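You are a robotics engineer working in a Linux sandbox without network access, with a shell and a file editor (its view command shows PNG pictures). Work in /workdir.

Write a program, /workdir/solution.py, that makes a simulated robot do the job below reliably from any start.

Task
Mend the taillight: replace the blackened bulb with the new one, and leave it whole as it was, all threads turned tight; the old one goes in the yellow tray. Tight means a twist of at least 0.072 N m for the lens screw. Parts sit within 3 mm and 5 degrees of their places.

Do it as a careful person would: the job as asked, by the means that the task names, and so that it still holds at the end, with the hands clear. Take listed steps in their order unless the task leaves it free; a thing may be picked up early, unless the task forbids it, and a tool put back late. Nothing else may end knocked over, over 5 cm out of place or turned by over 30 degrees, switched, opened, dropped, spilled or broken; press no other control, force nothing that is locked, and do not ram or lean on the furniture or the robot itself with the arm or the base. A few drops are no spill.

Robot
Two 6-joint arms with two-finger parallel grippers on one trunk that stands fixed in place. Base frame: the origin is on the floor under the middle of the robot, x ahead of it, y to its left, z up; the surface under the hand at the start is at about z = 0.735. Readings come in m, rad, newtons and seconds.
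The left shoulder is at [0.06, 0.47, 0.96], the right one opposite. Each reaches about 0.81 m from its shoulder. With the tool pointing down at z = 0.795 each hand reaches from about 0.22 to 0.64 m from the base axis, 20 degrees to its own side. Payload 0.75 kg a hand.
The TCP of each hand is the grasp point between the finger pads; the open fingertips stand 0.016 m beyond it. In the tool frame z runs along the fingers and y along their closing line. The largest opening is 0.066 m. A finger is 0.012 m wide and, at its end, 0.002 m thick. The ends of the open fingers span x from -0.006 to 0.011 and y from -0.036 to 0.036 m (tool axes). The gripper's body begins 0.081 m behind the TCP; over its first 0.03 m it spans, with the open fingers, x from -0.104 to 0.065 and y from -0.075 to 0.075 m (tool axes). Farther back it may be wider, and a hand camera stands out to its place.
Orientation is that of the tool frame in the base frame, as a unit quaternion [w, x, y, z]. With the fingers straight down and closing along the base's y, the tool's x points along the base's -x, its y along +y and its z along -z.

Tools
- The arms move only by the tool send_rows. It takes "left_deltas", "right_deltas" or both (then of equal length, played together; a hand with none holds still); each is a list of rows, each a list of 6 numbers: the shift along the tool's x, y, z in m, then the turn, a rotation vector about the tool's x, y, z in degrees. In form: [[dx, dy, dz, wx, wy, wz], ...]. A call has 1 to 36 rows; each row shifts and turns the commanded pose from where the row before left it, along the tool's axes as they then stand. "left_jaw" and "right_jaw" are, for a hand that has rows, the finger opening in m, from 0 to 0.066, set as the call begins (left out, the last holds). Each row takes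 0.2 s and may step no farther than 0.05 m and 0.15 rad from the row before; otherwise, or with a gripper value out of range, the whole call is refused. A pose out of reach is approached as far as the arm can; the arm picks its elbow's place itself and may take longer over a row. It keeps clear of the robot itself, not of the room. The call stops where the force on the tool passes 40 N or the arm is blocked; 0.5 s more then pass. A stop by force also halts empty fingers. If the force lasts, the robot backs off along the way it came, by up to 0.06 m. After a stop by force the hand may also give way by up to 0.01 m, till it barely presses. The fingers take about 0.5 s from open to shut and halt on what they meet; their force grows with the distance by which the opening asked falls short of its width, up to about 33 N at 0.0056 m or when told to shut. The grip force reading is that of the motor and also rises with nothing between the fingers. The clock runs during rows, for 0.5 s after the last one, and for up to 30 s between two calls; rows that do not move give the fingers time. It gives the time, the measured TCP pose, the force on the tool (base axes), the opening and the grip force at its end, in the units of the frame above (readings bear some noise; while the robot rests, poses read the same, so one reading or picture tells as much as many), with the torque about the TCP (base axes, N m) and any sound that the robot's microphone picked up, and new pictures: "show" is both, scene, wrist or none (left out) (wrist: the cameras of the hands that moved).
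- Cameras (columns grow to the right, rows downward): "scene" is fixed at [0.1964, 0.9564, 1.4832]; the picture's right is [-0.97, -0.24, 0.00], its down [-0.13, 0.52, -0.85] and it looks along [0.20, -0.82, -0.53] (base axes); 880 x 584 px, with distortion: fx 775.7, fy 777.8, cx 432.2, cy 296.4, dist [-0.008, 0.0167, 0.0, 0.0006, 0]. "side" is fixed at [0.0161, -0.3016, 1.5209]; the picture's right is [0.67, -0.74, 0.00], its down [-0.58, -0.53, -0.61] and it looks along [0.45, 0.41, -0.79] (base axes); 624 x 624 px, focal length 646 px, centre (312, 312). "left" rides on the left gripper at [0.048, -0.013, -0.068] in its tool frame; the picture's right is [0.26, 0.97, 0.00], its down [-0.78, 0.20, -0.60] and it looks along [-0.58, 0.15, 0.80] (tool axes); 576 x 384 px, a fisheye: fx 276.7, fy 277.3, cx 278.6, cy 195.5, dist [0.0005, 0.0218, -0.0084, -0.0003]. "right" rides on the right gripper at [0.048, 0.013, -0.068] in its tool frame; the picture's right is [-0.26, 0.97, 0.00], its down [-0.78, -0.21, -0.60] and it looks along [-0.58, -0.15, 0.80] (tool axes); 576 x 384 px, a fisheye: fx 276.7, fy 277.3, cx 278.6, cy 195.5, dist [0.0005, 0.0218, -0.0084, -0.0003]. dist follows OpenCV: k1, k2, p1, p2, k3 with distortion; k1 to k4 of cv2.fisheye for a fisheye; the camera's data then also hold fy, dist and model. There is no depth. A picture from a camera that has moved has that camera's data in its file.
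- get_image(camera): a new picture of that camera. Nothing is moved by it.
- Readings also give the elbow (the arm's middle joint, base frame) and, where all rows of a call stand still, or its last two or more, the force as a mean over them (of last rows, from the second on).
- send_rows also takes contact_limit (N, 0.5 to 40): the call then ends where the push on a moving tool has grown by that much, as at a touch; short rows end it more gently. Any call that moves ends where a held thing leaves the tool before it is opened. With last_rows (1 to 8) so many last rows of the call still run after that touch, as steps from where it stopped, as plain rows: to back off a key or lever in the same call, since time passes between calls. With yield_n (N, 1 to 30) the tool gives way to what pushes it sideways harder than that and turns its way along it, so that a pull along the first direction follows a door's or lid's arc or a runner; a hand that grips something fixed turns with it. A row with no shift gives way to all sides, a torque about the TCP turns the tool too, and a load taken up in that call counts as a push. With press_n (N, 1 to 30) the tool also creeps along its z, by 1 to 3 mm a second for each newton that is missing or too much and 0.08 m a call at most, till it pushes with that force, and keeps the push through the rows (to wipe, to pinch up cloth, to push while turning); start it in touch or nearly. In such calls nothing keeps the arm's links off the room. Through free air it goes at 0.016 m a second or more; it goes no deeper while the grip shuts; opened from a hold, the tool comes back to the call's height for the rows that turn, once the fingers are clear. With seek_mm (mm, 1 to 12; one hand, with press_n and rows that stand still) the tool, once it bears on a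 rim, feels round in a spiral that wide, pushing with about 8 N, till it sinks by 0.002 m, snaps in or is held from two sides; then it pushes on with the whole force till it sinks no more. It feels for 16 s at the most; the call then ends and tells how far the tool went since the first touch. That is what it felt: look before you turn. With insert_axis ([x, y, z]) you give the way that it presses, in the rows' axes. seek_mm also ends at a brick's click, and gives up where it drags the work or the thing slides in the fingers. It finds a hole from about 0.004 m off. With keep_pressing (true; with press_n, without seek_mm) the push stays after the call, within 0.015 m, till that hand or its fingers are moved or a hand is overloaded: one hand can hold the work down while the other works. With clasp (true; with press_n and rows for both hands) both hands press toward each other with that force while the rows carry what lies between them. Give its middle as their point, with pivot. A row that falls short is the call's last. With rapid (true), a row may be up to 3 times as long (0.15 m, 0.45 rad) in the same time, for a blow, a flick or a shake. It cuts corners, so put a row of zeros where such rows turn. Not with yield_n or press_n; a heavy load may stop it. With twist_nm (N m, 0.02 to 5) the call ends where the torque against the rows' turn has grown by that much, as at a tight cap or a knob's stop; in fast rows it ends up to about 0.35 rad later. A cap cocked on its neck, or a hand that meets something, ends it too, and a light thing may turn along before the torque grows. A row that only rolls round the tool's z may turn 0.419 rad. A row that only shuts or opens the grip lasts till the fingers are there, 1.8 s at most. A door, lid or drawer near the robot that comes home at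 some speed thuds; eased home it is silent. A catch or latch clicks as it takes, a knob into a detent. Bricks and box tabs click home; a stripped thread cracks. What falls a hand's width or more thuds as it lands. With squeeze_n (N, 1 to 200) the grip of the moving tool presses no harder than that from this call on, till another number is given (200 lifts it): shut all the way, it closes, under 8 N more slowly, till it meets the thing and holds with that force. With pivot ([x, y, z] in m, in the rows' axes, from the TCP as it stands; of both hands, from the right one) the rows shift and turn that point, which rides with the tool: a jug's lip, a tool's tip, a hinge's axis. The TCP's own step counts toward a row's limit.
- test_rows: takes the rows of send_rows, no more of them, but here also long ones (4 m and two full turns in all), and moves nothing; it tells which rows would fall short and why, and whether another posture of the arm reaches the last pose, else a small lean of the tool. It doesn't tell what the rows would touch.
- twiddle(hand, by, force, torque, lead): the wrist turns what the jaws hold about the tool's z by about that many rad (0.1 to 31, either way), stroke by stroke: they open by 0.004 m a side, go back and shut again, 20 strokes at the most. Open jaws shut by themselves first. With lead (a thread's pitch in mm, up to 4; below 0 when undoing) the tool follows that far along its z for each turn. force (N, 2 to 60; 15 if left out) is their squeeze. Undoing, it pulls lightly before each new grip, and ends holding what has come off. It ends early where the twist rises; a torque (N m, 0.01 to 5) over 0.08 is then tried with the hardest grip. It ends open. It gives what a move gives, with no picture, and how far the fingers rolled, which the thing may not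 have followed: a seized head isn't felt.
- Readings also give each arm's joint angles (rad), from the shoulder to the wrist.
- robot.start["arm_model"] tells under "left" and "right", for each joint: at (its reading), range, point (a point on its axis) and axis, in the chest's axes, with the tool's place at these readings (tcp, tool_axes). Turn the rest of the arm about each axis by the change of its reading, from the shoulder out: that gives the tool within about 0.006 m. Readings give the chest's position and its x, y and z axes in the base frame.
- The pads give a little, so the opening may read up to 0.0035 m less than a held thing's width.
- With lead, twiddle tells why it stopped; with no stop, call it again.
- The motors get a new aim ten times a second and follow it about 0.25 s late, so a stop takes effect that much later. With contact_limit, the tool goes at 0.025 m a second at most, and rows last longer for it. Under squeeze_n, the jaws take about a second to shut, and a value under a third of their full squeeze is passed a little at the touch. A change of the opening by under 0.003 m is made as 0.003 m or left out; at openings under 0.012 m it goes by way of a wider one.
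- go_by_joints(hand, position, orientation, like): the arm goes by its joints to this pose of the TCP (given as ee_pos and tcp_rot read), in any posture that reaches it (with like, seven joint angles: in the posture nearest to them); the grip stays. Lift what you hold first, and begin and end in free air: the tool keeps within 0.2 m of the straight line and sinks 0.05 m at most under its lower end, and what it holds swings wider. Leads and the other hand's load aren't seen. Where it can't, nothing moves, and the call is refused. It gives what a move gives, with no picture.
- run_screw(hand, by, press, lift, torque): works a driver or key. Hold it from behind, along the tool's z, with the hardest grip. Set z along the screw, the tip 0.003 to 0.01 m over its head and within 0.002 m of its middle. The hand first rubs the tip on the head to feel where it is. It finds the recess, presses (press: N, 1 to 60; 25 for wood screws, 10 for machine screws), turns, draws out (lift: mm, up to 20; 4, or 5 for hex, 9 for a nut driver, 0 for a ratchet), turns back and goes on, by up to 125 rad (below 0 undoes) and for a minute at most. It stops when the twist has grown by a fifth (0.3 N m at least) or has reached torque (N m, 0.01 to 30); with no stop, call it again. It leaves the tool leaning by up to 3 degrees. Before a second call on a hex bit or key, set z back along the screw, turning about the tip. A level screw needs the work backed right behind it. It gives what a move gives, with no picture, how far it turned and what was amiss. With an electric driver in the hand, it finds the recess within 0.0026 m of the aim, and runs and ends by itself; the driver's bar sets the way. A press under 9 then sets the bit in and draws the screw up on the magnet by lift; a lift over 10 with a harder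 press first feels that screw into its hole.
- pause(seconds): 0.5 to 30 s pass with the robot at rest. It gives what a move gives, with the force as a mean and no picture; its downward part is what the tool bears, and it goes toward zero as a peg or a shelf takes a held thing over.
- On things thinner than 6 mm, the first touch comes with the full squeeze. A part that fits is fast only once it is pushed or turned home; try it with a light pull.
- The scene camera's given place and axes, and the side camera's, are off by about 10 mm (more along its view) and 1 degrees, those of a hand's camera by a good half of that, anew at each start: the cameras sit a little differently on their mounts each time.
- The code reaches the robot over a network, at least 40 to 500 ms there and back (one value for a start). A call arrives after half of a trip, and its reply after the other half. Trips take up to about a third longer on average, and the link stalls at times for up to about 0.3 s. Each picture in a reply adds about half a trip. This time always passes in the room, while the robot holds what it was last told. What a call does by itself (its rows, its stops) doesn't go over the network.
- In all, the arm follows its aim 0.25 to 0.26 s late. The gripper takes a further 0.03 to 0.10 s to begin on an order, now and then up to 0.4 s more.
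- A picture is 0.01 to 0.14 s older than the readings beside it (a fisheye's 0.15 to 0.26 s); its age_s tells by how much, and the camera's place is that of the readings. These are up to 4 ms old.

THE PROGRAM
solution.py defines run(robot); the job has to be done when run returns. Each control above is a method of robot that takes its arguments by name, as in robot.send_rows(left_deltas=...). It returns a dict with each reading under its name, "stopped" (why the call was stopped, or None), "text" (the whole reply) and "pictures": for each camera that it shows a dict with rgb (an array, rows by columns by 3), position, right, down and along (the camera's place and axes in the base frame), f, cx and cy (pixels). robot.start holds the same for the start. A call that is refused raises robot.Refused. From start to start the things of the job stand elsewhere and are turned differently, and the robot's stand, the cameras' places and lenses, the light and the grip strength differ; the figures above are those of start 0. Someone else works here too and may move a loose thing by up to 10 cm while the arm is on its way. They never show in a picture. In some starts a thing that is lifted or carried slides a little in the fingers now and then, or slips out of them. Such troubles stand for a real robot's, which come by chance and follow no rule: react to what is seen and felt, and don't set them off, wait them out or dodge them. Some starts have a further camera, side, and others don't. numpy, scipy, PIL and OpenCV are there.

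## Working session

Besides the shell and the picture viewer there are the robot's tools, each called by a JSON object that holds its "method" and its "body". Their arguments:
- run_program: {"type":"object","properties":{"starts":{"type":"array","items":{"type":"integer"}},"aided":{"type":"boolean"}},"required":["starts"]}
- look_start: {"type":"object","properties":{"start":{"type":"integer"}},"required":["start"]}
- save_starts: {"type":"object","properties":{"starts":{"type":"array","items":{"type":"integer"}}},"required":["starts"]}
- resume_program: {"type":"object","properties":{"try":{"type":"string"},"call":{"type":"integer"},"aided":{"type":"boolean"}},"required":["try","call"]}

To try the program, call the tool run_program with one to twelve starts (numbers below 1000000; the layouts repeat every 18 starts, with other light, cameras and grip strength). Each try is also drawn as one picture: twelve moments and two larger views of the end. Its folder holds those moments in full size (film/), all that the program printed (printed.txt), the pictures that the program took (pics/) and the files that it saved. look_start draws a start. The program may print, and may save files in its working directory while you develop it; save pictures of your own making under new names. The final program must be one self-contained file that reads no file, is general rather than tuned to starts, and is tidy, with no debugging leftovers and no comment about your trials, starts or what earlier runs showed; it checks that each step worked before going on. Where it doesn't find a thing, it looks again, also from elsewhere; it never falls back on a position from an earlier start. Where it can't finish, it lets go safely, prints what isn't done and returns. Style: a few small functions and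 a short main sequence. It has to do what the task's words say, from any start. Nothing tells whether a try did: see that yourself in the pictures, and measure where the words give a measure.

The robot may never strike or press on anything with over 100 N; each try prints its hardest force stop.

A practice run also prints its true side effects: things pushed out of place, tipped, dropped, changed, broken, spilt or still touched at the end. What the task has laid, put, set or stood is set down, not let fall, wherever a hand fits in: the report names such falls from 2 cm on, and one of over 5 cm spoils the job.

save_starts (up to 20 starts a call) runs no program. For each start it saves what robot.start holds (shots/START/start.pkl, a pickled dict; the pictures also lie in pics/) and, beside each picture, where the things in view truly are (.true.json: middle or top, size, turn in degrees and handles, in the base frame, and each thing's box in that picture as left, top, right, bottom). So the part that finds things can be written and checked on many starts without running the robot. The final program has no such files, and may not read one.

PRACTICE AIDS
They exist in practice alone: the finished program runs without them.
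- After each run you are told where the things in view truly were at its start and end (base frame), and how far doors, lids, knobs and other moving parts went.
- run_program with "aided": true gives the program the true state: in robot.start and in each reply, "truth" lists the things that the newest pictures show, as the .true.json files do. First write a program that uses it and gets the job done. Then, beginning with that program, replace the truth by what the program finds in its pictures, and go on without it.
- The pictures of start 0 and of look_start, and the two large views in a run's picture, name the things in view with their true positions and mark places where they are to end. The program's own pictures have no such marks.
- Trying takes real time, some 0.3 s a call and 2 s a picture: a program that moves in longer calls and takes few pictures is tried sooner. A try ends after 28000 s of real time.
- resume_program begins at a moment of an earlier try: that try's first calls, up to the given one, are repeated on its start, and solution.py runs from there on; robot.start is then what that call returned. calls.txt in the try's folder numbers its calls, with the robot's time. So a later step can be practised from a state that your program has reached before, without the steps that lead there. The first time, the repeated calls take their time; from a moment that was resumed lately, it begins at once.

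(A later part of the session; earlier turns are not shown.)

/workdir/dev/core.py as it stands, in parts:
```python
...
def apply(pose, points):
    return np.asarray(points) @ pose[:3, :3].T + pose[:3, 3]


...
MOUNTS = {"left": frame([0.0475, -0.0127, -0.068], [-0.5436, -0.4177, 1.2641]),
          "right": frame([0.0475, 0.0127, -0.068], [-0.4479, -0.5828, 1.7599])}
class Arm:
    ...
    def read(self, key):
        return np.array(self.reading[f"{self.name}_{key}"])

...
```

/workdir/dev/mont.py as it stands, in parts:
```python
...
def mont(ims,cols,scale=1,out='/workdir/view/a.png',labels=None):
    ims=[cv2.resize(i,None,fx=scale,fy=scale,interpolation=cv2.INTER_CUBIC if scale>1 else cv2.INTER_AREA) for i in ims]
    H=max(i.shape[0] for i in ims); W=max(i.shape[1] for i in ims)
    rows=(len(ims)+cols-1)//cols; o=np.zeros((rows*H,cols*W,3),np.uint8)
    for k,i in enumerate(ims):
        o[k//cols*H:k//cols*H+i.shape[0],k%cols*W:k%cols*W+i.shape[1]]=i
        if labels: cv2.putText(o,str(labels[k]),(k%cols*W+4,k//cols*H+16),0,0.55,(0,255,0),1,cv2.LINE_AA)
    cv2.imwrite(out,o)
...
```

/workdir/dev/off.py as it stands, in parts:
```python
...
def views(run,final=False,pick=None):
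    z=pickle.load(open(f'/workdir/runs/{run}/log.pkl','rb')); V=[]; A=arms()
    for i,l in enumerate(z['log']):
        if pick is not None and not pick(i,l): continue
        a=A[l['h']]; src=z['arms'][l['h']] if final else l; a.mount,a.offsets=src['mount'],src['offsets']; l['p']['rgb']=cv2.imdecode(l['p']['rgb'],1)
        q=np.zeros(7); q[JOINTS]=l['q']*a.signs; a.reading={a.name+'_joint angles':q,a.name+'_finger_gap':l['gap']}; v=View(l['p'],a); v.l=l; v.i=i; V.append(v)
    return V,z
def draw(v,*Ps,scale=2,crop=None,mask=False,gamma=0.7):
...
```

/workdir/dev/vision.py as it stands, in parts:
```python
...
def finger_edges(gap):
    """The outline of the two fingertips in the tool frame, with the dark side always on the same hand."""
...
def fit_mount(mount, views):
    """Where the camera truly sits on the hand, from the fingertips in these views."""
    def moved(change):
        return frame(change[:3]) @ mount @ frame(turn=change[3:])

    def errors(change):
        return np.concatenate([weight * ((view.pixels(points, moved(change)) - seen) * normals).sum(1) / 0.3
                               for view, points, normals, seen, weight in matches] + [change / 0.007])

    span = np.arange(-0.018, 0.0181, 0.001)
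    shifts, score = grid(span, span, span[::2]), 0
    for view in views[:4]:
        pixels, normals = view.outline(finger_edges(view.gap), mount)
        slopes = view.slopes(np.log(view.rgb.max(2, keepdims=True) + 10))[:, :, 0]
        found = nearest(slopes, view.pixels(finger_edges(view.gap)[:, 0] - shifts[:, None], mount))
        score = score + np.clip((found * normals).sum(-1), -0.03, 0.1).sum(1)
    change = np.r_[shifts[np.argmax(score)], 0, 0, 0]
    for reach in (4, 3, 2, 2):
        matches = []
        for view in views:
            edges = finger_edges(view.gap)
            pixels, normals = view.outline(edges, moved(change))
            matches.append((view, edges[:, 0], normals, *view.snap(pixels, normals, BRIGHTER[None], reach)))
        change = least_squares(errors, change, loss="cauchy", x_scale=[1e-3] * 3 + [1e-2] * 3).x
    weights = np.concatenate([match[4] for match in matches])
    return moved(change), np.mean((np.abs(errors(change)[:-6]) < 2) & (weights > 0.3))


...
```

{"method": "run_program", "body": {"starts": [116,117,119,120]}}

```text
start 116: the program ran to its end; ended at 1590 s after 817 calls; force stops 0; side effects: none; picture: runs/055_start116/film.png
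truly, at the start (base frame, m): taillight body middle [0.405, -0.033, 0.767], turned -70.0 degrees; red tail lens middle [0.411, -0.03, 0.773], turned -70.0 degrees; new bulb middle [0.449, -0.236, 0.754], turned 162.0 degrees; lens screw middle [0.395, 0.013, 0.787], turned -70.0 degrees; lens screw middle [0.427, -0.073, 0.787], turned -70.0 degrees; yellow tray top [0.43, 0.142, 0.749], turned -86.0 degrees; orange cross screwdriver middle [0.301, -0.207, 0.76], turned -86.0 degrees; yellow tray middle [0.43, 0.142, 0.76], turned -86.0 degrees; taillight parts board middle [0.382, -0.062, 0.746], turned -86.0 degrees; taillight leaflet middle [0.707, -0.113, 0.868], turned -85.0 degrees
truly, at the end (base frame, m): taillight body middle [0.406, -0.034, 0.767], turned -71.0 degrees; red tail lens middle [0.412, -0.032, 0.773], turned -70.0 degrees; new bulb middle [0.412, -0.032, 0.773], turned 108.0 degrees; lens screw middle [0.397, 0.012, 0.787], turned -75.0 degrees; lens screw middle [0.427, -0.075, 0.787], turned -86.0 degrees; blackened bulb middle [0.417, 0.145, 0.759], turned 178.0 degrees; yellow tray top [0.43, 0.141, 0.749], turned -87.0 degrees; orange cross screwdriver middle [0.301, -0.208, 0.76], turned -86.0 degrees; yellow tray middle [0.43, 0.141, 0.76], turned -87.0 degrees; orange work shirt middle [0.589, 0.445, 0.781], its own corners (two of the hem, then the upper outer ends) [[0.549, 0.485, 0.737], [0.483, 0.41, 0.737], [0.605, 0.385, 0.736], [0.513, 0.551, 0.736]], the middle of its top edge [0.59, 0.447, 0.737], 12% lying open; yellow patch lead middle [0.514, -0.565, 0.737]; taillight parts board middle [0.382, -0.063, 0.746], turned -87.0 degrees
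091 -12.9793  24.6212] [ 0.5 -0.1 -6. ] 0.0216 [-0.2  1.5 27.1]
tray [0.4245 0.1411 0.749 ] (array([0.4285, 0.1405, 0.749 ]), np.True_)
set [-0.4491 -0.042  -0.8679] 0.0216
in tray [0.6959 0.7088]
== fit_bulb 836.5
body right 0.7796 [0.316  0.054  0.7939] 87.5705 [0.1225 0.0169]
socket [0.8539 0.806 ]
glass 0.9496
bulb [ 0.4534 -0.2408  0.756 ] 0.3722 [0.8985 0.9819 0.9449] [-0.94    0.2788 -0.1968] 0.8317
down [1.0969 0.0951 3.0065]
take right 0.0216
refit 0.7333 [ 0.1315 -1.1371]
held 0.8428 0.5 -0.573
  aimed 897.1 est [-1.2 -0.5 29.2] F [-0.5 -0.7  0.3] 0.0216 None None
feel [ 2.6009 -1.0646  0.599 ] [ 0.8 -1.6  2.7]
push 8 [ 0.3  1.6 12.5] [317.59    45.9199 788.8391]
[ 911.2 heard: snap ]
push 11 [ 1.4  5.1 15.3] [317.8013  45.5224 787.5998]
  let go 917.8 est [ 3.   0.4 60.5] F [ 3.7  4.9 -2. ] 0.0376 None None
body right 0.8013 [0.3186 0.0513 0.7939] 87.6924 [ 0.1295 -0.0807]
socket [-0.0354 -0.078 ]
== press_bulb 926.7
== put_on_lens 926.7
body left 0.8046 [0.317  0.0507 0.7945] 87.0445 [0.1199 0.058 ]
lens left 0.9273 [0.3303 0.3137 0.7778] -90.191 [-0.3843  0.089 ]
pre left 0.9315 [0.2792 0.3035 0.5133] 0.012
take left 0.0553
in hand 0.931 [ 0.3082  0.2165 -0.2245] [-0.4043  0.2392 -0.0589]
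over [-0.3878  0.4434  5.9925]
seated [ 0.3192 -0.373  -0.0883]
lens left 0.8387 [0.3161 0.0489 0.7944] -92.8622 [-0.6464 -0.1914]
== tighten_screw 1012.7
lens right 0.9097 [0.318  0.0492 0.7944] 87.8105 [0.135  0.2765]
pre right 0.8295 [ 0.0013  0.1988 -1.3796] -0.368
take right 0.0551
head [-0.4037 -0.2344  4.7817] 0.2553 [0.5296 0.609  0.3597] 
............tttS112:head [ 1.7748  1.23   -0.2569] 0.1418 [0.5199 0.6155 0.4202] 
. S27: . S3: . S16: == carry 1247.9
lens left 0.7771 [0.3155 0.0535 0.7939] 85.4676 [-0.7616  0.5763]
pre left 0.8493 [ 0.1186 -0.3135  1.3597] 0.2442
take left 0.0553
set [ 1.1036 -0.0328  0.9354] 0.0553
lens left 0.8312 [0.3117 0.0541 0.7936] -90.3759 [-0.941   0.4208]
== tighten_screw 1303.2
lens right 0.7273 [0.3125 0.0544 0.7938] -89.5229 [-0.4681 -0.3476]
pre right 0.8068 [ 0.8623  0.2561 -0.8102] -0.5054
take right 0.0552
head [-1.7418 -0.6858  4.0786] 0.2337 [0.5308 0.6266 0.3546] 
...........tttS132:head [0.5116 1.6577 0.6734] 0.4064 [0.5132 0.6371 0.4126] 
. S3: . S5: . S7: == carry 1524.2
lens right 0.6392 [0.311  0.059  0.7928] -90.3941 [-1.454  -1.1597]
pre right 0.9718 [0.4009 0.7235 1.3274] -0.2331
take right 0.0553
set [ 0.5658 -1.2561  0.1065] 0.0553
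lens right 0.825 [ 0.4095 -0.0324  0.7937] -70.416 [-1.0194  1.0014]

start 117: the program ran to its end; ended at 289 s after 176 calls; force stops 0; side effects: none; picture: runs/055_start117/film.png
truly, at the start (base frame, m): taillight body middle [0.395, -0.048, 0.767], turned -87.0 degrees; red tail lens middle [0.402, -0.047, 0.773], turned -87.0 degrees; new bulb middle [0.444, -0.183, 0.754], turned -88.0 degrees; lens screw middle [0.399, -0.002, 0.787], turned -87.0 degrees; lens screw middle [0.404, -0.093, 0.787], turned -87.0 degrees; yellow tray top [0.39, 0.113, 0.749], turned -90.0 degrees; yellow tray middle [0.39, 0.113, 0.76], turned -90.0 degrees; orange cross screwdriver middle [0.237, -0.226, 0.76], turned -90.0 degrees; taillight parts board middle [0.329, -0.087, 0.746], turned -90.0 degrees; taillight leaflet middle [0.68, -0.001, 0.868], turned -90.0 degrees; orange work shirt middle [0.539, 0.445, 0.781], its own corners (two of the hem, then the upper outer ends) [[0.499, 0.485, 0.737], [0.433, 0.41, 0.737], [0.555, 0.385, 0.736], [0.463, 0.551, 0.736]], the middle of its top edge [0.54, 0.447, 0.737], 12% lying open
truly, at the end (base frame, m): taillight body middle [0.395, -0.048, 0.767], turned -87.0 degrees; red tail lens middle [0.402, -0.047, 0.773], turned -87.0 degrees; new bulb middle [0.444, -0.183, 0.754], turned -88.0 degrees; lens screw middle [0.399, -0.002, 0.787], turned -87.0 degrees; lens screw middle [0.404, -0.093, 0.787], turned -87.0 degrees; yellow tray top [0.39, 0.113, 0.749], turned -90.0 degrees; orange cross screwdriver middle [0.237, -0.226, 0.76], turned -90.0 degrees; orange work shirt middle [0.539, 0.445, 0.781], its own corners (two of the hem, then the upper outer ends) [[0.499, 0.485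, 0.737], [0.433, 0.41, 0.737], [0.555, 0.385, 0.736], [0.463, 0.551, 0.736]], the middle of its top edge [0.54, 0.447, 0.737], 12% lying open; yellow tray middle [0.39, 0.113, 0.76], turned -90.0 degrees; taillight parts board middle [0.329, -0.087, 0.746], turned -90.0 degrees; yellow patch lead middle [0.464, -0.565, 0.737]
== get_ready 0.0
calibrate left 0.3206 [ 0. -0.  0.] [ 0.     -0.594   0.1129 -4.9535 -0.9296  1.944 ] [0.9384 1.5476 1.9184 1.3093 1.0955 0.8626 2.4132 0.2437] [ 0.3908 -0.0623] -90.1974
calibrate left 0.3133 [ 0. -0.  0.] [ 0.     -0.7691  0.4524 -4.9246 -0.9568  2.5793] [0.6533 0.432  2.1211 1.6333 1.0499 1.3303 1.7631 0.2584] [ 0.3899 -0.0611] -90.6895
get_ready: the left arm's pictures do not agree
== get_ready 97.2
calibrate left 0.3219 [ 0. -0.  0.] [ 0.     -0.5895  0.1326 -4.8541 -0.8944  2.2676] [1.1844 1.1537 2.2992 1.6286 0.4855 0.7113 2.4082 0.3535] [ 0.3904 -0.0618] -90.7079
calibrate left 0.312 [ 0. -0.  0.] [ 0.     -0.6735  0.3016 -4.9607 -0.9809  2.0108] [0.6987 1.7951 2.0322 1.684  0.6689 0.8387 1.5791 0.2122] [ 0.3901 -0.0618] -90.4041
get_ready: the left arm's pictures do not agree
== get_ready 191.9
calibrate left 0.3071 [ 0. -0.  0.] [-0.     -0.6355  0.1745 -4.8536 -0.8863  3.5934] [1.0443 1.0243 2.4118 1.1576 0.6157 1.505  3.3884 1.2105] [ 0.3901 -0.0615] -91.9805
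calibrate left 0.312 [ 0. -0.  0.] [ 0.     -0.6251  0.1003 -5.0259 -0.7409  3.7368] [1.506  1.5065 2.2902 1.3378 1.376  1.0796 3.2231 0.7063] [ 0.3896 -0.0619] -91.8027
get_ready: the left arm's pictures do not agree
Stopped: get_ready failed 3 times. Not done: find the taillight; take the lens off; put the old bulb in the tray; put the new bulb in; press it home; put the lens on; tighten the screws; set the taillight back in its place

start 119: the program ran to its end; ended at 1489 s after 857 calls; force stops 1, the hardest at 40 N; side effects: none; picture: runs/055_start119/film.png
truly, at the start (base frame, m): taillight body middle [0.358, -0.022, 0.767], turned -68.0 degrees; red tail lens middle [0.364, -0.02, 0.773], turned -68.0 degrees; new bulb middle [0.265, -0.055, 0.754], turned -92.0 degrees; lens screw middle [0.347, 0.023, 0.787], turned -68.0 degrees; lens screw middle [0.381, -0.063, 0.787], turned -68.0 degrees; yellow tray top [0.39, 0.152, 0.749], turned -93.0 degrees; yellow tray middle [0.39, 0.152, 0.76], turned -93.0 degrees; orange cross screwdriver middle [0.224, -0.181, 0.76], turned -93.0 degrees; taillight parts board middle [0.321, -0.045, 0.746], turned -93.0 degrees
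truly, at the end (base frame, m): taillight body middle [0.358, -0.022, 0.767], turned -68.0 degrees; red tail lens middle [0.364, -0.02, 0.773], turned -68.0 degrees; new bulb middle [0.365, -0.02, 0.773], turned 113.0 degrees; lens screw middle [0.347, 0.023, 0.787], turned -92.0 degrees; lens screw middle [0.382, -0.063, 0.787], turned 16.0 degrees; blackened bulb middle [0.381, 0.169, 0.759], turned 69.0 degrees; yellow tray top [0.391, 0.152, 0.749], turned -93.0 degrees; orange cross screwdriver middle [0.225, -0.181, 0.76], turned -93.0 degrees; yellow tray middle [0.391, 0.152, 0.76], turned -93.0 degrees; orange work shirt middle [0.539, 0.445, 0.781], its own corners (two of the hem, then the upper outer ends) [[0.499, 0.485, 0.737], [0.433, 0.41, 0.737], [0.555, 0.385, 0.736], [0.463, 0.551, 0.736]], the middle of its top edge [0.54, 0.447, 0.737], 12% lying open; yellow patch lead middle [0.464, -0.565, 0.737]; taillight parts board middle [0.321, -0.046, 0.746], turned -93.0 degrees
.3904, 0.151 , 0.749 ]), np.True_)
set [-1.122   0.4749 -1.5752] 0.0216
in tray [0.7258 0.7101]
== fit_bulb 757.5
body right 0.7129 [ 0.3382 -0.0164  0.7942] 103.6142 [ 0.2502 -0.6006]
socket [0.8243 0.7957]
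glass 0.6163
bulb [ 0.2663 -0.0474  0.7561] 0.4908 [0.7493 0.7265 0.8176] [-0.0018 -0.9738 -0.2274] 0.8627
down [0.1424 0.3173 1.4593]
take right 0.0216
refit 0.8348 [ 0.7998 -0.0406]
held 0.674 -0.5 0.0
  aimed 817.1 est [ 0.3 -0.5 32.7] F [ 0.3  0.3 -0.8] 0.0216 None None
feel [ 0.8079 -1.8503  1.7799] [-3.8 -3.   5. ]
push 8 [-0.9  0.3 12.3] [339.6747 -22.7812 788.5752]
[ 831.7 heard: snap ]
push 11 [ 1.2  1.4 18.1] [339.6672 -23.6026 787.0624]
  let go 837.0 est [-1.4 -3.5 58. ] F [ 3.9  2.9 -0.8] 0.0377 None None
body right 0.8377 [ 0.339  -0.0201  0.7951] 103.9678 [ 0.2626 -0.3346]
socket [-0.0175 -0.0437]
== press_bulb 844.2
== put_on_lens 844.2
body left 0.7907 [ 0.3392 -0.0196  0.7944] 102.9483 [0.4468 0.1521]
lens left 0.9102 [0.3311 0.3333 0.7756] -89.7243 [-0.1677 -0.2713]
pre left 0.9467 [-0.0425  1.1934  0.589 ] -0.056
take left 0.0551
in hand 0.9344 [-0.3411  0.2323 -0.7386] [-0.8742  0.1994  0.1013]
over [0.0204 0.4196 5.5519]
seated [-0.2449  2.3682  0.1451]
lens left 0.7987 [ 0.3394 -0.0168  0.7952] -76.8596 [0.8739 0.1013]
== tighten_screw 915.9
lens right 0.6867 [ 0.3385 -0.0168  0.7945] 103.907 [-0.4251  0.832 ]
pre right 0.9205 [ 1.812  -1.3675  0.1352] -0.535
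take right 0.0551
head [0.3139 1.1747 4.0065] 0.3599 [0.4314 0.6234 0.4475] 
............ttttS113:head [-2.7731  0.1634 -1.3645] 0.2103 [0.5045 0.7161 0.3678] 
. S12: . S34: . S28: == carry 1121.9
lens left 0.8544 [ 0.3396 -0.0134  0.7941] 104.6071 [-0.5607 -0.251 ]
pre left 0.8933 [-1.307  -0.9426  2.0696] 0.2855
take left 0.0551
set [1.4732 0.3193 2.6591] 0.0551
lens left 0.7226 [ 0.3384 -0.0168  0.7932] -77.9116 [-0.7549  0.5034]
== tighten_screw 1182.0
lens right 0.7301 [ 0.3386 -0.0177  0.7957] -76.9141 [0.455  0.3722]
pre right 0.9205 [ 0.1868 -0.447  -0.2312] -0.6033
take right 0.0551
head [1.8396 1.2539 3.8338] 0.3559 [0.4293 0.6102 0.4538] 
...........tS72:head [-2.9303 -0.4075  0.3571] 0.3294 [0.5068 0.7094 0.365 ] 
. t . t . t . t . S38: head [-1.3176  1.8609  0.0613] 0.1499 [0.4973 0.7071 0.4067] 
. S9: . S10: == carry 1438.3
lens left 0.8408 [ 0.3358 -0.0105  0.7934] -76.3297 [-0.4063  0.3977]
pre left 0.8947 [ 0.0203 -0.7944  2.0535] -0.1613
take left 0.0554
set [-0.5679 -1.049   1.8722] 0.0554
lens left 0.825 [ 0.3644 -0.0197  0.7955] -67.9268 [0.6691 0.0055]

start 120: the program ran to its end; ended at 2154 s after 1129 calls; force stops 0; side effects: none; picture: runs/055_start120/film.png
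truly, at the start (base frame, m): taillight body middle [0.318, -0.045, 0.767], turned -105.0 degrees; red tail lens middle [0.324, -0.047, 0.773], turned -105.0 degrees; new bulb middle [0.496, -0.201, 0.754], turned 125.0 degrees; lens screw middle [0.337, -0.002, 0.787], turned -105.0 degrees; lens screw middle [0.312, -0.091, 0.787], turned -105.0 degrees; yellow tray top [0.44, 0.087, 0.749], turned -89.0 degrees; orange cross screwdriver middle [0.294, -0.255, 0.76], turned -89.0 degrees; taillight parts board middle [0.382, -0.114, 0.746], turned -89.0 degrees; yellow tray middle [0.44, 0.087, 0.76], turned -89.0 degrees
truly, at the end (base frame, m): taillight body middle [0.317, -0.046, 0.767], turned -105.0 degrees; red tail lens middle [0.324, -0.047, 0.773], turned -105.0 degrees; new bulb middle [0.324, -0.048, 0.773], turned 74.0 degrees; lens screw middle [0.336, -0.003, 0.787], turned -32.0 degrees; lens screw middle [0.311, -0.092, 0.787], turned 137.0 degrees; blackened bulb middle [0.437, 0.105, 0.759], turned 39.0 degrees; yellow tray top [0.441, 0.087, 0.749], turned -89.0 degrees; orange cross screwdriver middle [0.295, -0.254, 0.76], turned -89.0 degrees; taillight parts board middle [0.383, -0.113, 0.746], turned -89.0 degrees; orange work shirt middle [0.589, 0.445, 0.781], its own corners (two of the hem, then the upper outer ends) [[0.549, 0.485, 0.737], [0.483, 0.41, 0.737], [0.605, 0.385, 0.736], [0.513, 0.551, 0.736]], the middle of its top edge [0.59, 0.447, 0.737], 12% lying open; yellow patch lead middle [0.514, -0.565, 0.737]; yellow tray middle [0.441, 0.087, 0.76], turned -89.0 degrees
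7]
seated [ 0.591  -1.1132  3.3861]
lens left 0.8446 [0.3355 0.0275 0.7995] -87.0531 [-2.0761 -0.493 ]
put_on_lens: the lens does not sit on the body
== put_on_lens 943.0
== take_off_lens 943.0
lens left 0.8947 [0.3347 0.027  0.8001] -87.1806 [-1.6268 -0.5598]
pre left 0.9429 [-0.273   0.4854 -0.3273] 0.0018
take left 0.0554
set [ 0.5758 -1.2449  3.0172] 0.0552
lens left 0.7179 [0.3303 0.2845 0.7772] -89.6121 [ 0.3175 -0.661 ]
body left 0.2094 [0.3224 0.0382 0.795 ] -90.1388 [-0.1705  1.6416]
body left 0.6852 [0.3287 0.1306 0.7933] 84.134 [0.0823 0.3637]
lens left 0.961 [0.3299 0.2858 0.7773] -90.0138 [0.5971 0.6329]
pre left 0.9437 [ 0.1788 -0.4541 -0.4824] 0.0309
take left 0.0553
in hand 0.931 [-0.1773  0.0999 -0.1185] [-0.0119 -0.1339  0.0112]
over [0.6285 0.8787 7.4783]
seated [-0.4948  1.5912 -0.6298]
lens left 0.961 [0.328  0.1328 0.7942] -96.2243 [0.6233 0.3446]
== tighten_screw 1085.6
lens right 0.775 [0.3277 0.1319 0.7927] 83.8031 [-0.2003 -1.0025]
pre right 0.9318 [ 0.4449  1.4513 -1.764 ] -0.4573
take right 0.0552
head [-0.4227  0.5274  3.5835] 0.2426 [0.6325 0.7558 0.3948] 
........tttttttS60:head [-1.0496  2.1455 -1.5911] 0.2163 [0.668  0.7328 0.3782] 
. t . t . S18: . t ! head [-1.3932  0.9329 -1.0969] 0.197 [0.6551 0.756  0.3791] 
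. t . t . t . t . t head [-1.7247  0.5548 -0.619 ] 0.407 [0.6483 0.7228 0.3754] 
. t . t . t . S37: ! head [-0.4818  0.163  -0.486 ] 0.5474 [0.649  0.7363 0.3928] 
. S37: == carry 1540.9
lens left 0.9211 [0.3215 0.1401 0.7941] 83.3223 [0.2784 0.4216]
pre left 0.8857 [-0.2142 -1.3508 -0.9745] 0.2412
take left 0.0553
set [-0.5451  0.7095 -1.5959] 0.0553
lens left 0.8389 [0.3291 0.0272 0.7939] -89.9099 [ 0.5087 -0.2171]
== tighten_screw 1598.4
lens right 0.7662 [0.3285 0.0262 0.7928] -90.2577 [-0.2464 -0.4336]
pre right 0.7955 [-0.2507  1.0972 -1.7836] -0.0246
take right 0.0551
head [ 0.0813 -2.6429  3.4594] 0.4968 [0.6457 0.7225 0.4026] 
.........ttttttS38:head [-1.3964  0.3628 -1.7643] 0.5446 [0.6485 0.7249 0.3801] 
. t . t . S31: . t . t head [-0.4942  0.2593 -0.903 ] 0.4974 [0.6536 0.7378 0.3994] 
. t . t . t . t . t head [ 0.5306  1.3142 -0.9031] 0.1361 [0.6135 0.7165 0.4006] 
. S54: . t . t . t . t head [-0.8947  0.2521 -1.3725] 0.2697 [0.634  0.7297 0.4206] 
. S31: == carry 2094.0
lens left 0.8766 [0.3253 0.0289 0.7934] -91.1862 [0.2384 0.2923]
pre left 0.9714 [0.3593 0.2769 0.4706] 0.0476
take left 0.0553
set [-0.8164 -0.9377 -1.7559] 0.0553
lens left 0.9128 [ 0.328  -0.0488  0.7943] -104.7705 [0.3456 1.3314]
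```

```bash
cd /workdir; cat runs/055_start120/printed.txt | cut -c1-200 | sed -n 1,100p
```

```text
== get_ready 0.0
calibrate left 0.8892 [-5.6343 -0.4649  5.492 ] [ 0.     -0.0406  0.0404 -0.7305 -1.3314 -0.9443] [0.1142 0.2379 0.3582 0.2273 0.2651 0.5033 0.3516] [ 0.3263 -0.0494] -105.2558
calibrate right 0.9486 [-5.2121 -1.958   7.7913] [-0.     -0.2182  0.29   -2.2682 -1.5843 -1.5778] [1.106  0.8466 0.1875 0.486  0.5258 0.436  0.1736] [ 0.3346 -0.0528] -106.358
align [0.1955 0.8879]
spot [0.329 0.026] -90.0
== carry 114.6
lens left 0.6753 [ 0.3281 -0.0484  0.7951] -104.7165 [ 1.3264 -0.3912]
pre left 0.9286 [-0.2417 -0.3232 -1.4885] -0.2275
take left 0.0553
set [-0.827   0.385  -1.7367] 0.0553
lens left 0.9067 [0.328  0.0278 0.7941] -90.0418 [1.0308 0.2717]
== undo_screw 157.7
lens right 0.7613 [0.3278 0.0273 0.7934] -90.3526 [-0.1434 -0.4732]
pre right 0.8182 [-0.0213  1.0419 -1.2323] 0.1297
take right 0.0551
head [ 0.117  -1.0187 -0.6636] 0.1988 [0.6408 0.6804 0.4291] 
.................head [ 0.9925 -0.6257  3.4644] 0.3541 [0.5966 0.6546 0.4211] 
== carry 334.0
lens left 0.9474 [0.329  0.0272 0.7936] -89.9236 [0.2734 0.2876]
pre left 0.9577 [ 0.6748 -0.2869  0.6204] 0.0156
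take left 0.0553
set [-0.7509  1.925  -0.7877] 0.0553
lens left 0.9459 [0.3287 0.0292 0.7939] 90.0616 [0.4708 0.3194]
== undo_screw 388.5
lens right 0.8105 [0.3285 0.0275 0.7931] 89.758 [ 0.1156 -0.2684]
pre right 0.7727 [ 0.2294  0.8127 -1.9005] -0.0125
take right 0.0551
head [ 0.5236  0.0502 -1.3686] 0.5262 [0.6175 0.6803 0.4127] 
.................head [ 1.8483 -1.3519  3.5023] 0.2782 [0.5948 0.6192 0.4383] 
== take_off_lens 569.5
lens left 0.7451 [0.3301 0.0266 0.7935] 89.2339 [-0.9043  0.5366]
pre right 0.6705 [0.5263 0.9781 0.8465] -1.3832
take right 0.0557
pre left 0.9104 [-0.4335 -0.0709 -0.7679] 1.3281
take left 0.0551
  pinned FL [ 0.1 -0.6  0.6] FR [-1.4 -1.2  0.7] zR 777.4 0.0617 []
  0 [20.9057 -0.7757] FL [ 2.5 -3.4 -6. ] FR [-1.  -0.6 -1.6] zR 776.6 0.0617 []
  up FL [ 0.7 -0.3 -1. ] FR [-1.  -0.6 -1.6] zR 776.6 0.0617 []
set [ 1.5389  1.323  -1.1303] 0.055
lens left 0.95 [0.3308 0.2872 0.7768] -89.181 [ 0.1713 -0.2544]
== discard_bulb 675.5
body left 0.6633 [0.3306 0.029  0.7949] 89.7392 [0.268  0.3337]
socket [0.2076 0.1967]
body right 0.6722 [0.3307 0.0299 0.7943] 89.2391 [0.1521 0.2876]
take left 0.0216
[ 724.1 heard: pop ]
pull 8 [ 2.649  -6.2782 12.9507] [ 0.4  0.4 -4. ] 0.0216 [ 0.4  2.  18. ]
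pull 12 [  4.6417 -12.1076  24.8901] [ 0.  -0.1 -4.2] 0.0216 [-2.9 -1.6 30. ]
tray [0.4415 0.0867 0.749 ] (array([0.4445, 0.0845, 0.749 ]), np.True_)
set [0.2304 0.0001 1.8399] 0.0216
in tray [0.7072 0.733 ]
== fit_bulb 774.5
body right 0.6689 [0.3315 0.0294 0.7941] 88.9255 [0.5963 0.2314]
socket [0.8594 0.8119]
glass 0.7487
bulb [ 0.5046 -0.2084  0.7567] 0.5591 [0.776  0.8336 0.8814] [-0.5591  0.8006 -0.2155] 0.8186
down [ 0.6855 -0.2774 -0.0596]
take right 0.0215
refit 0.7303 [-0.6539 -0.522 ]
held 0.8774 0.0 0.0
  aimed 834.5 est [ 2.1 -0.3 31.3] F [ 0.8 -0.1 -0.6] 0.0216 None None
feel [ 1.3687 -0.557   0.8279] [-0.8 -1.3  3. ]
push 8 [-3.4 -4.5 15.9] [332.4419  24.9091 787.1253]
[ 846.7 heard: snap ]
push 11 [-0.7 -0.9 18.1] [332.0407  24.3221 785.5138]
  let go 852.4 est [ 1.6  0.3 59.2] F [0.1 1.  0.7] 0.0376 None None
body right 0.5611 [0.3324 0.0278 0.793 ] 89.2356 [-0.3924 -0.0843]
socket [-0.0496 -0.0778]
== press_bulb 860.3
== put_on_lens 860.3
body left 0.6954 [0.333  0.0273 0.7944] 89.6075 [0.26   0.0548]
lens left 0.9359 [0.331  0.2872 0.7773] -89.064 [ 0.4898 -0.1705]
pre left 0.9577 [ 0.3033 -0.4183 -0.001 ] -0.3332
take left 0.0553
in hand 0.9286 [-0.122   0.0687  0.3075] [0.0568 0.0765 0.0364]
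over [ 0.772  -0.0957  5.2097]
seated [ 0.591  -1.1132  3.3861]
lens left 0.8446 [0.3355 0.0275 0.7995] -87.0531 [-2.0761 -0.493 ]
put_on_lens: the lens does not sit on the body
== put_on_lens 943.0
== take_off_lens 943.0
lens left 0.8947 [0.3347 0.027  0.8001] -87.1806 [-1.6268 -0.5598]
pre left 0.9429 [-0.273   0.4854 -0.3273] 0.0018
take left 0.0554
set [ 0.5758 -1.2449  3.0172] 0.0552
lens left 0.7179 [0.3303 0.2845 0.7772] -89.6121 [ 0.3175 -0.661 ]
body left 0.2094 [0.3224 0.0382 0.795 ] -90.1388 [-0.1705  1.6416]
body left 0.6852 [0.3287 0.1306 0.7933] 84.134 [0.0823 0.3637]
lens left 0.961 [0.3299 0.2858 0.7773] -90.0138 [0.5971 0.6329]
pre left 0.9437 [ 0.1788 -0.4541 -0.4824] 0.0309
take left 0.0553
in hand 0.931 [-0.1773  0.0999 -0.1185] [-0.0119 -0.1339  0.0112]
over [0.6285 0.8787 7.4783]
seated [-0.4948  1.5912 -0.6298]
lens left 0.961 [0.328  0.1328 0.7942] -96.2243 [0.6233 0.3446]
== tighten_screw 1085.6
lens right 0.775 [0.3277 0.1319 0.7927] 83.8031 [-0.2003 -1.0025]
pre right 0.9318 [ 0.4449  1.4513 -1.764 ] -0.4573
take right 0.0552
head [-0.4227  0.5274  3.5835] 0.2426 [0.6325 0.7558 0.3948] 
```

```bash
cd /workdir; cat dev/off.py; cat dev/mont.py; ls runs/055_start117/pics | head -20; cat runs/055_start119/printed.txt | cut -c1-200 | sed -n 1,62p
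```

```text
import sys,pickle,types; sys.path.insert(0,'/workdir/dev')
for f in('core','vision','steps'): exec(open(f'/workdir/dev/{f}.py').read())
from mont import mont
np.set_printoptions(precision=4,suppress=True,linewidth=200)
def log(*a): print(*a)
def arms(s=0):
    rob=types.SimpleNamespace(start=pickle.load(open(f'/workdir/shots/{s}/start.pkl','rb'))); return {h:Arm(rob,h) for h in('left','right')}
def views(run,final=False,pick=None):
    z=pickle.load(open(f'/workdir/runs/{run}/log.pkl','rb')); V=[]; A=arms()
    for i,l in enumerate(z['log']):
        if pick is not None and not pick(i,l): continue
        a=A[l['h']]; src=z['arms'][l['h']] if final else l; a.mount,a.offsets=src['mount'],src['offsets']; l['p']['rgb']=cv2.imdecode(l['p']['rgb'],1)
        q=np.zeros(7); q[JOINTS]=l['q']*a.signs; a.reading={a.name+'_joint angles':q,a.name+'_finger_gap':l['gap']}; v=View(l['p'],a); v.l=l; v.i=i; V.append(v)
    return V,z
def draw(v,*Ps,scale=2,crop=None,mask=False,gamma=0.7):
    im=(255*(v.l['p']['rgb'][:,:,::-1]/255.)**gamma).astype(np.uint8)
    if mask: im[...,1][v.clear==0]//=2
    im=cv2.resize(im,None,fx=scale,fy=scale,interpolation=cv2.INTER_CUBIC); cols=[(0,255,0),(255,0,255),(255,255,0),(0,255,255),(255,128,0)]
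    for k,P in enumerate(Ps):
        for u in v.pixels(np.reshape(P,(-1,3))):
            if np.all(np.abs(u)<5000): cv2.circle(im,tuple(int(round(a)) for a in ((u+0.5)*scale-0.5)*16),18,cols[k%5],-1,cv2.LINE_AA,4)
    if crop is not None:
        c=(v.pixels(crop[0])*scale).astype(int); w,h=crop[1]; c=np.clip(c,0,np.array(im.shape[1::-1])-1); im=np.pad(im,((h,h),(w,w),(0,0)))[c[1]+h//2:c[1]+h//2+h,c[0]+w//2:c[0]+w//2+w]
    return im
def top(m): return np.ascontiguousarray(np.swapaxes(m,0,1)[::-1,::-1])
import sys,cv2,numpy as np
def mont(ims,cols,scale=1,out='/workdir/view/a.png',labels=None):
    ims=[cv2.resize(i,None,fx=scale,fy=scale,interpolation=cv2.INTER_CUBIC if scale>1 else cv2.INTER_AREA) for i in ims]
    H=max(i.shape[0] for i in ims); W=max(i.shape[1] for i in ims)
    rows=(len(ims)+cols-1)//cols; o=np.zeros((rows*H,cols*W,3),np.uint8)
    for k,i in enumerate(ims):
        o[k//cols*H:k//cols*H+i.shape[0],k%cols*W:k%cols*W+i.shape[1]]=i
        if labels: cv2.putText(o,str(labels[k]),(k%cols*W+4,k//cols*H+16),0,0.55,(0,255,0),1,cv2.LINE_AA)
    cv2.imwrite(out,o)
if __name__=='__main__':
    mont([cv2.imread(f) for f in sys.argv[3:]],int(sys.argv[1]),float(sys.argv[2]),labels=[f.split('/')[-1][:-4] for f in sys.argv[3:]])
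000_left.json
000_left.png
000_right.json
000_right.png
000_scene.json
000_scene.png
000_side.json
000_side.png
004_left.json
004_left.png
007_left.json
007_left.png
009_left.json
009_left.png
013_left.json
013_left.png
016_left.json
016_left.png
019_left.json
019_left.png
== get_ready 0.0
calibrate left 0.8959 [ 0.7404 -3.5279  1.3624] [ 0.      0.0315  0.1576  0.5754 -0.7918  1.3392] [0.5289 0.6639 1.1316 0.6877 0.4925 0.4635 0.1543] [ 0.3671 -0.0183] -67.8721
calibrate right 0.9676 [ 2.915  -3.7484  7.3237] [ 0.     -0.0888  0.3333 -0.7249 -0.2297 -4.6093] [0.7024 0.5579 0.3475 0.7042 0.2277 0.2809 0.2299] [ 0.3643 -0.0204] -67.3209
align [-0.354   0.0276]
spot [ 0.338 -0.019] -78.5408
== carry 106.0
lens left 0.8395 [ 0.364  -0.0197  0.7941] -68.2039 [-0.237   0.0365]
pre left 0.8667 [-0.6962 -0.3341  0.1342] -0.2079
take left 0.0554
set [-0.2347  0.525  -0.1949] 0.0554
lens left 0.8188 [ 0.3381 -0.0183  0.7946] -78.2313 [0.1499 0.3651]
== undo_screw 148.8
lens right 0.7362 [ 0.3375 -0.0188  0.7949] -76.9998 [ 0.1403 -0.257 ]
pre right 0.875 [ 1.1737 -0.1978 -0.0424] -0.924
take right 0.0551
head [ 1.1336  0.6935 -0.2719] 0.1571 [0.4672 0.6448 0.428 ] 
...................head [-1.1181 -1.1698  4.6381] 0.1702 [0.4483 0.6374 0.4166] 
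== carry 323.7
lens left 0.75 [ 0.3376 -0.0192  0.7944] -77.9118 [-0.3885 -0.0498]
pre left 0.9067 [ 0.2572 -0.0419  0.4761] -0.1779
take left 0.0554
set [0.0084 0.4022 1.2361] 0.0554
lens left 0.7273 [ 0.3371 -0.0172  0.7934] 101.7518 [-0.5979  0.9351]
== undo_screw 378.8
lens right 0.7239 [ 0.3377 -0.019   0.7946] 103.0193 [ 0.1002 -0.6503]
pre right 0.875 [-0.413   0.2818 -0.759 ] -0.9231
take right 0.0551
head [ 0.9191  0.8574 -0.0982] 0.1907 [0.452  0.6673 0.4759] 
...................head [-2.1847 -0.3147  3.6337] 0.3504 [0.4677 0.6326 0.3817] 
== take_off_lens 555.1
lens left 0.7358 [ 0.3373 -0.0173  0.7941] 101.5455 [-0.6105  0.7062]
pre right 0.8182 [ 0.8877 -0.8599  1.398 ] 0.2675
take right 0.0554
pre left 0.9 [-0.5318  2.5622 -1.0953] 0.1043
take left 0.0551
  pinned FL [-0.2  0.7 -0.2] FR [ 1.3  2.2 -1.7] zR 775.6 0.0616 []
  0 [20.0579  0.9757] FL [ 2.5 -4.6 -6.4] FR [ 1.9  1.  -1.5] zR 776.6 0.0616 []
  up FL [ 0.  -0.1 -3.4] FR [ 1.9  1.  -1.5] zR 776.6 0.0616 []
set [ 1.7389  2.1621 -1.4553] 0.0551
lens left 0.8294 [0.3316 0.3336 0.7759] -89.7399 [-0.0112  0.1275]
== discard_bulb 657.2
body left 0.7574 [ 0.3374 -0.016   0.794 ] 102.3669 [0.4114 0.348 ]
socket [0.273  0.1738]
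body right 0.7065 [ 0.3378 -0.0168  0.7948] 103.4185 [ 0.372  -0.2853]
take left 0.0216
[ 704.0 heard: pop ]
pull 8 [ 2.2946 -8.2596 15.4251] [ 0.2  0.2 -4.2] 0.0216 [ 2.2  1.1 20.5]
pull 12 [  2.4621 -16.3235  29.7836] [-0.1 -0.3 -4.7] 0.0216 [ 0.3 -0.4 29.3]
tray [0.3878 0.1529 0.749 ] (array([0.3904, 0.151 , 0.749 ]), np.True_)
set [-1.122   0.4749 -1.5752] 0.0216
in tray [0.7258 0.7101]
== fit_bulb 757.5
body right 0.7129 [ 0.3382 -0.0164  0.7942] 103.6142 [ 0.2502 -0.6006]
socket [0.8243 0.7957]
glass 0.6163
bulb [ 0.2663 -0.0474  0.7561] 0.4908 [0.7493 0.7265 0.8176] [-0.0018 -0.9738 -0.2274] 0.8627
down [0.1424 0.3173 1.4593]
take right 0.0216
refit 0.8348 [ 0.7998 -0.0406]
held 0.674 -0.5 0.0
  aimed 817.1 est [ 0.3 -0.5 32.7] F [ 0.3  0.3 -0.8] 0.0216 None None
feel [ 0.8079 -1.8503  1.7799] [-3.8 -3.   5. ]
```

```bash
cd /workdir/dev; head -5 ../runs/055_start120/calls.txt; cat > a1.py <<'E'
exec(open('off.py').read())
V,z=views('055_start117',pick=lambda i,l:i<16)
for v in V: print(v.i,v.gap,v.l['tag'][1:4])
W=[v for v in V if 'find_lens' not in v.l['tag']][:11]
m,s=fit_mount(MOUNTS['left'],W); print(s,(m-MOUNTS['left'])[:3,3]*1e3)
mont([draw(v,apply(v.tool,finger_edges(v.gap)[:,0]),scale=1) for v in W[:6]],3)
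E
python3 a1.py
```

```text
1 1.8 s go_by_joints
2 2.6 s send_rows
3 4.2 s go_by_joints
4 5.3 s send_rows
5 6.5 s go_by_joints
0 0.066 ['vantages', 'find_lens', 'calibrate']
1 0.066 ['sight_screws', '<genexpr>', 'calibrate']
2 0.0248 ['get_ready', 'attempts', 'run']
3 0.0657 ['sight_screws', '<genexpr>', 'calibrate']
4 0.0257 ['get_ready', 'attempts', 'run']
5 0.0657 ['sight_screws', '<genexpr>', 'calibrate']
6 0.0257 ['get_ready', 'attempts', 'run']
7 0.0657 ['sight_screws', '<genexpr>', 'calibrate']
8 0.0657 ['sight_screws', '<genexpr>', 'calibrate']
9 0.0657 ['sight_screws', '<genexpr>', 'calibrate']
10 0.0657 ['sight_screws', '<genexpr>', 'calibrate']
11 0.0657 ['sight_screws', '<genexpr>', 'calibrate']
12 0.0657 ['vantages', 'find_lens', 'calibrate']
13 0.0657 ['sight_screws', '<genexpr>', 'calibrate']
14 0.0257 ['get_ready', 'attempts', 'run']
15 0.0657 ['sight_screws', '<genexpr>', 'calibrate']
0.32063882063882065 [ 0. -0.  0.]
```

View /workdir/view/a.png

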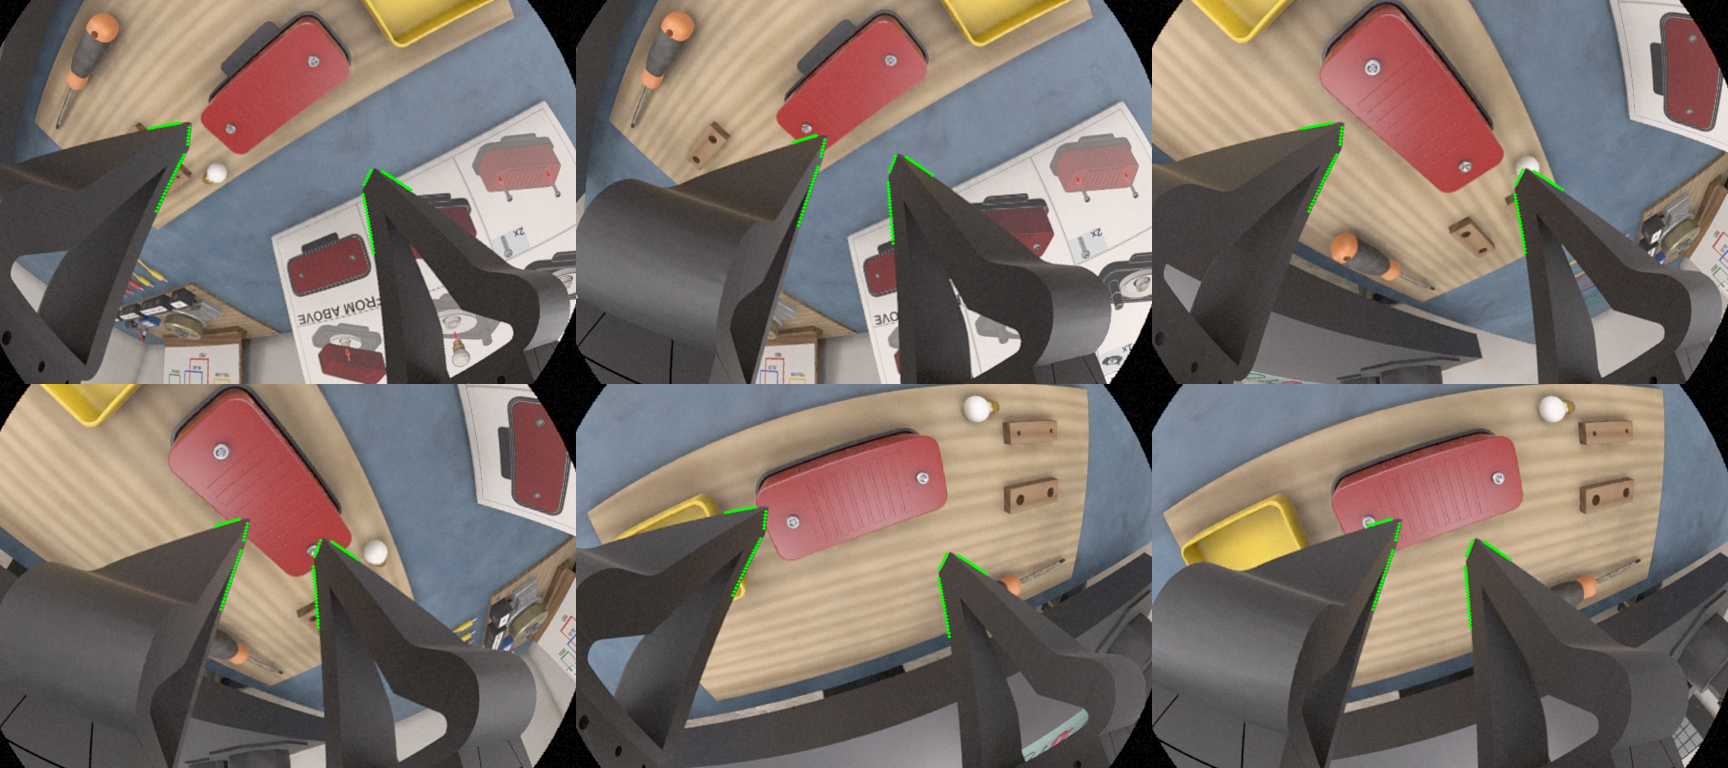

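```bash
cd /workdir/dev; sed -i 's|    span = np.arange(-0.018, 0.0181, 0.001)|    span = np.arange(-18, 19) / 1000|' vision.py; python3 a1.py | tail -1; cat > a2.py <<'E'
exec(open('off.py').read())
V,z=views('055_start120',pick=lambda i,l:858<l['t']<1030)
for v in V: print(v.i,v.l['t'],v.l['h'],v.l['tag'][1:4])
mont([draw(v,scale=1) for v in V[:12]],4,labels=[v.l['t'] for v in V[:12]],scale=0.85)
E
python3 a2.py
```

```text
0.9152334152334153 [ 0.9537 -1.1067  0.2529]
85 860.3 right ['close_views', 'measure_body', 'socket_is_empty']
86 869.4 left ['close_views', 'measure_body', 'put_on_lens']
87 872.7 left ['close_views', 'measure_body', 'put_on_lens']
88 877.5 left ['close_views', 'measure_lens', 'put_on_lens']
89 880.8 left ['close_views', 'measure_lens', 'put_on_lens']
90 884.9 left ['put_on_lens', 'attempts', 'run']
91 902.6 left ['put_on_lens', 'attempts', 'run']
92 934.1 left ['close_views', 'measure_lens', 'put_on_lens']
93 937.4 left ['close_views', 'measure_lens', 'put_on_lens']
94 947.0 left ['vantages', 'survey', 'take_off_lens']
95 949.4 left ['vantages', 'survey', 'take_off_lens']
96 952.3 left ['vantages', 'survey', 'take_off_lens']
97 954.7 left ['vantages', 'survey', 'take_off_lens']
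98 959.6 left ['close_views', 'measure_lens', 'take_off_lens']
99 962.9 left ['close_views', 'measure_lens', 'take_off_lens']
100 967.2 left ['take_off_lens', 'attempts', 'put_on_lens']
101 1003.4 left ['close_views', 'measure_lens', 'take_off_lens']
102 1006.7 left ['close_views', 'measure_lens', 'take_off_lens']
103 1011.0 left ['close_views', 'measure_body', 'put_on_lens']
104 1014.3 left ['close_views', 'measure_body', 'put_on_lens']
105 1019.3 left ['vantages', '<genexpr>', 'measure_body']
106 1021.6 left ['vantages', '<genexpr>', 'measure_body']
107 1025.1 left ['close_views', 'measure_body', 'put_on_lens']
108 1028.4 left ['close_views', 'measure_body', 'put_on_lens']
```

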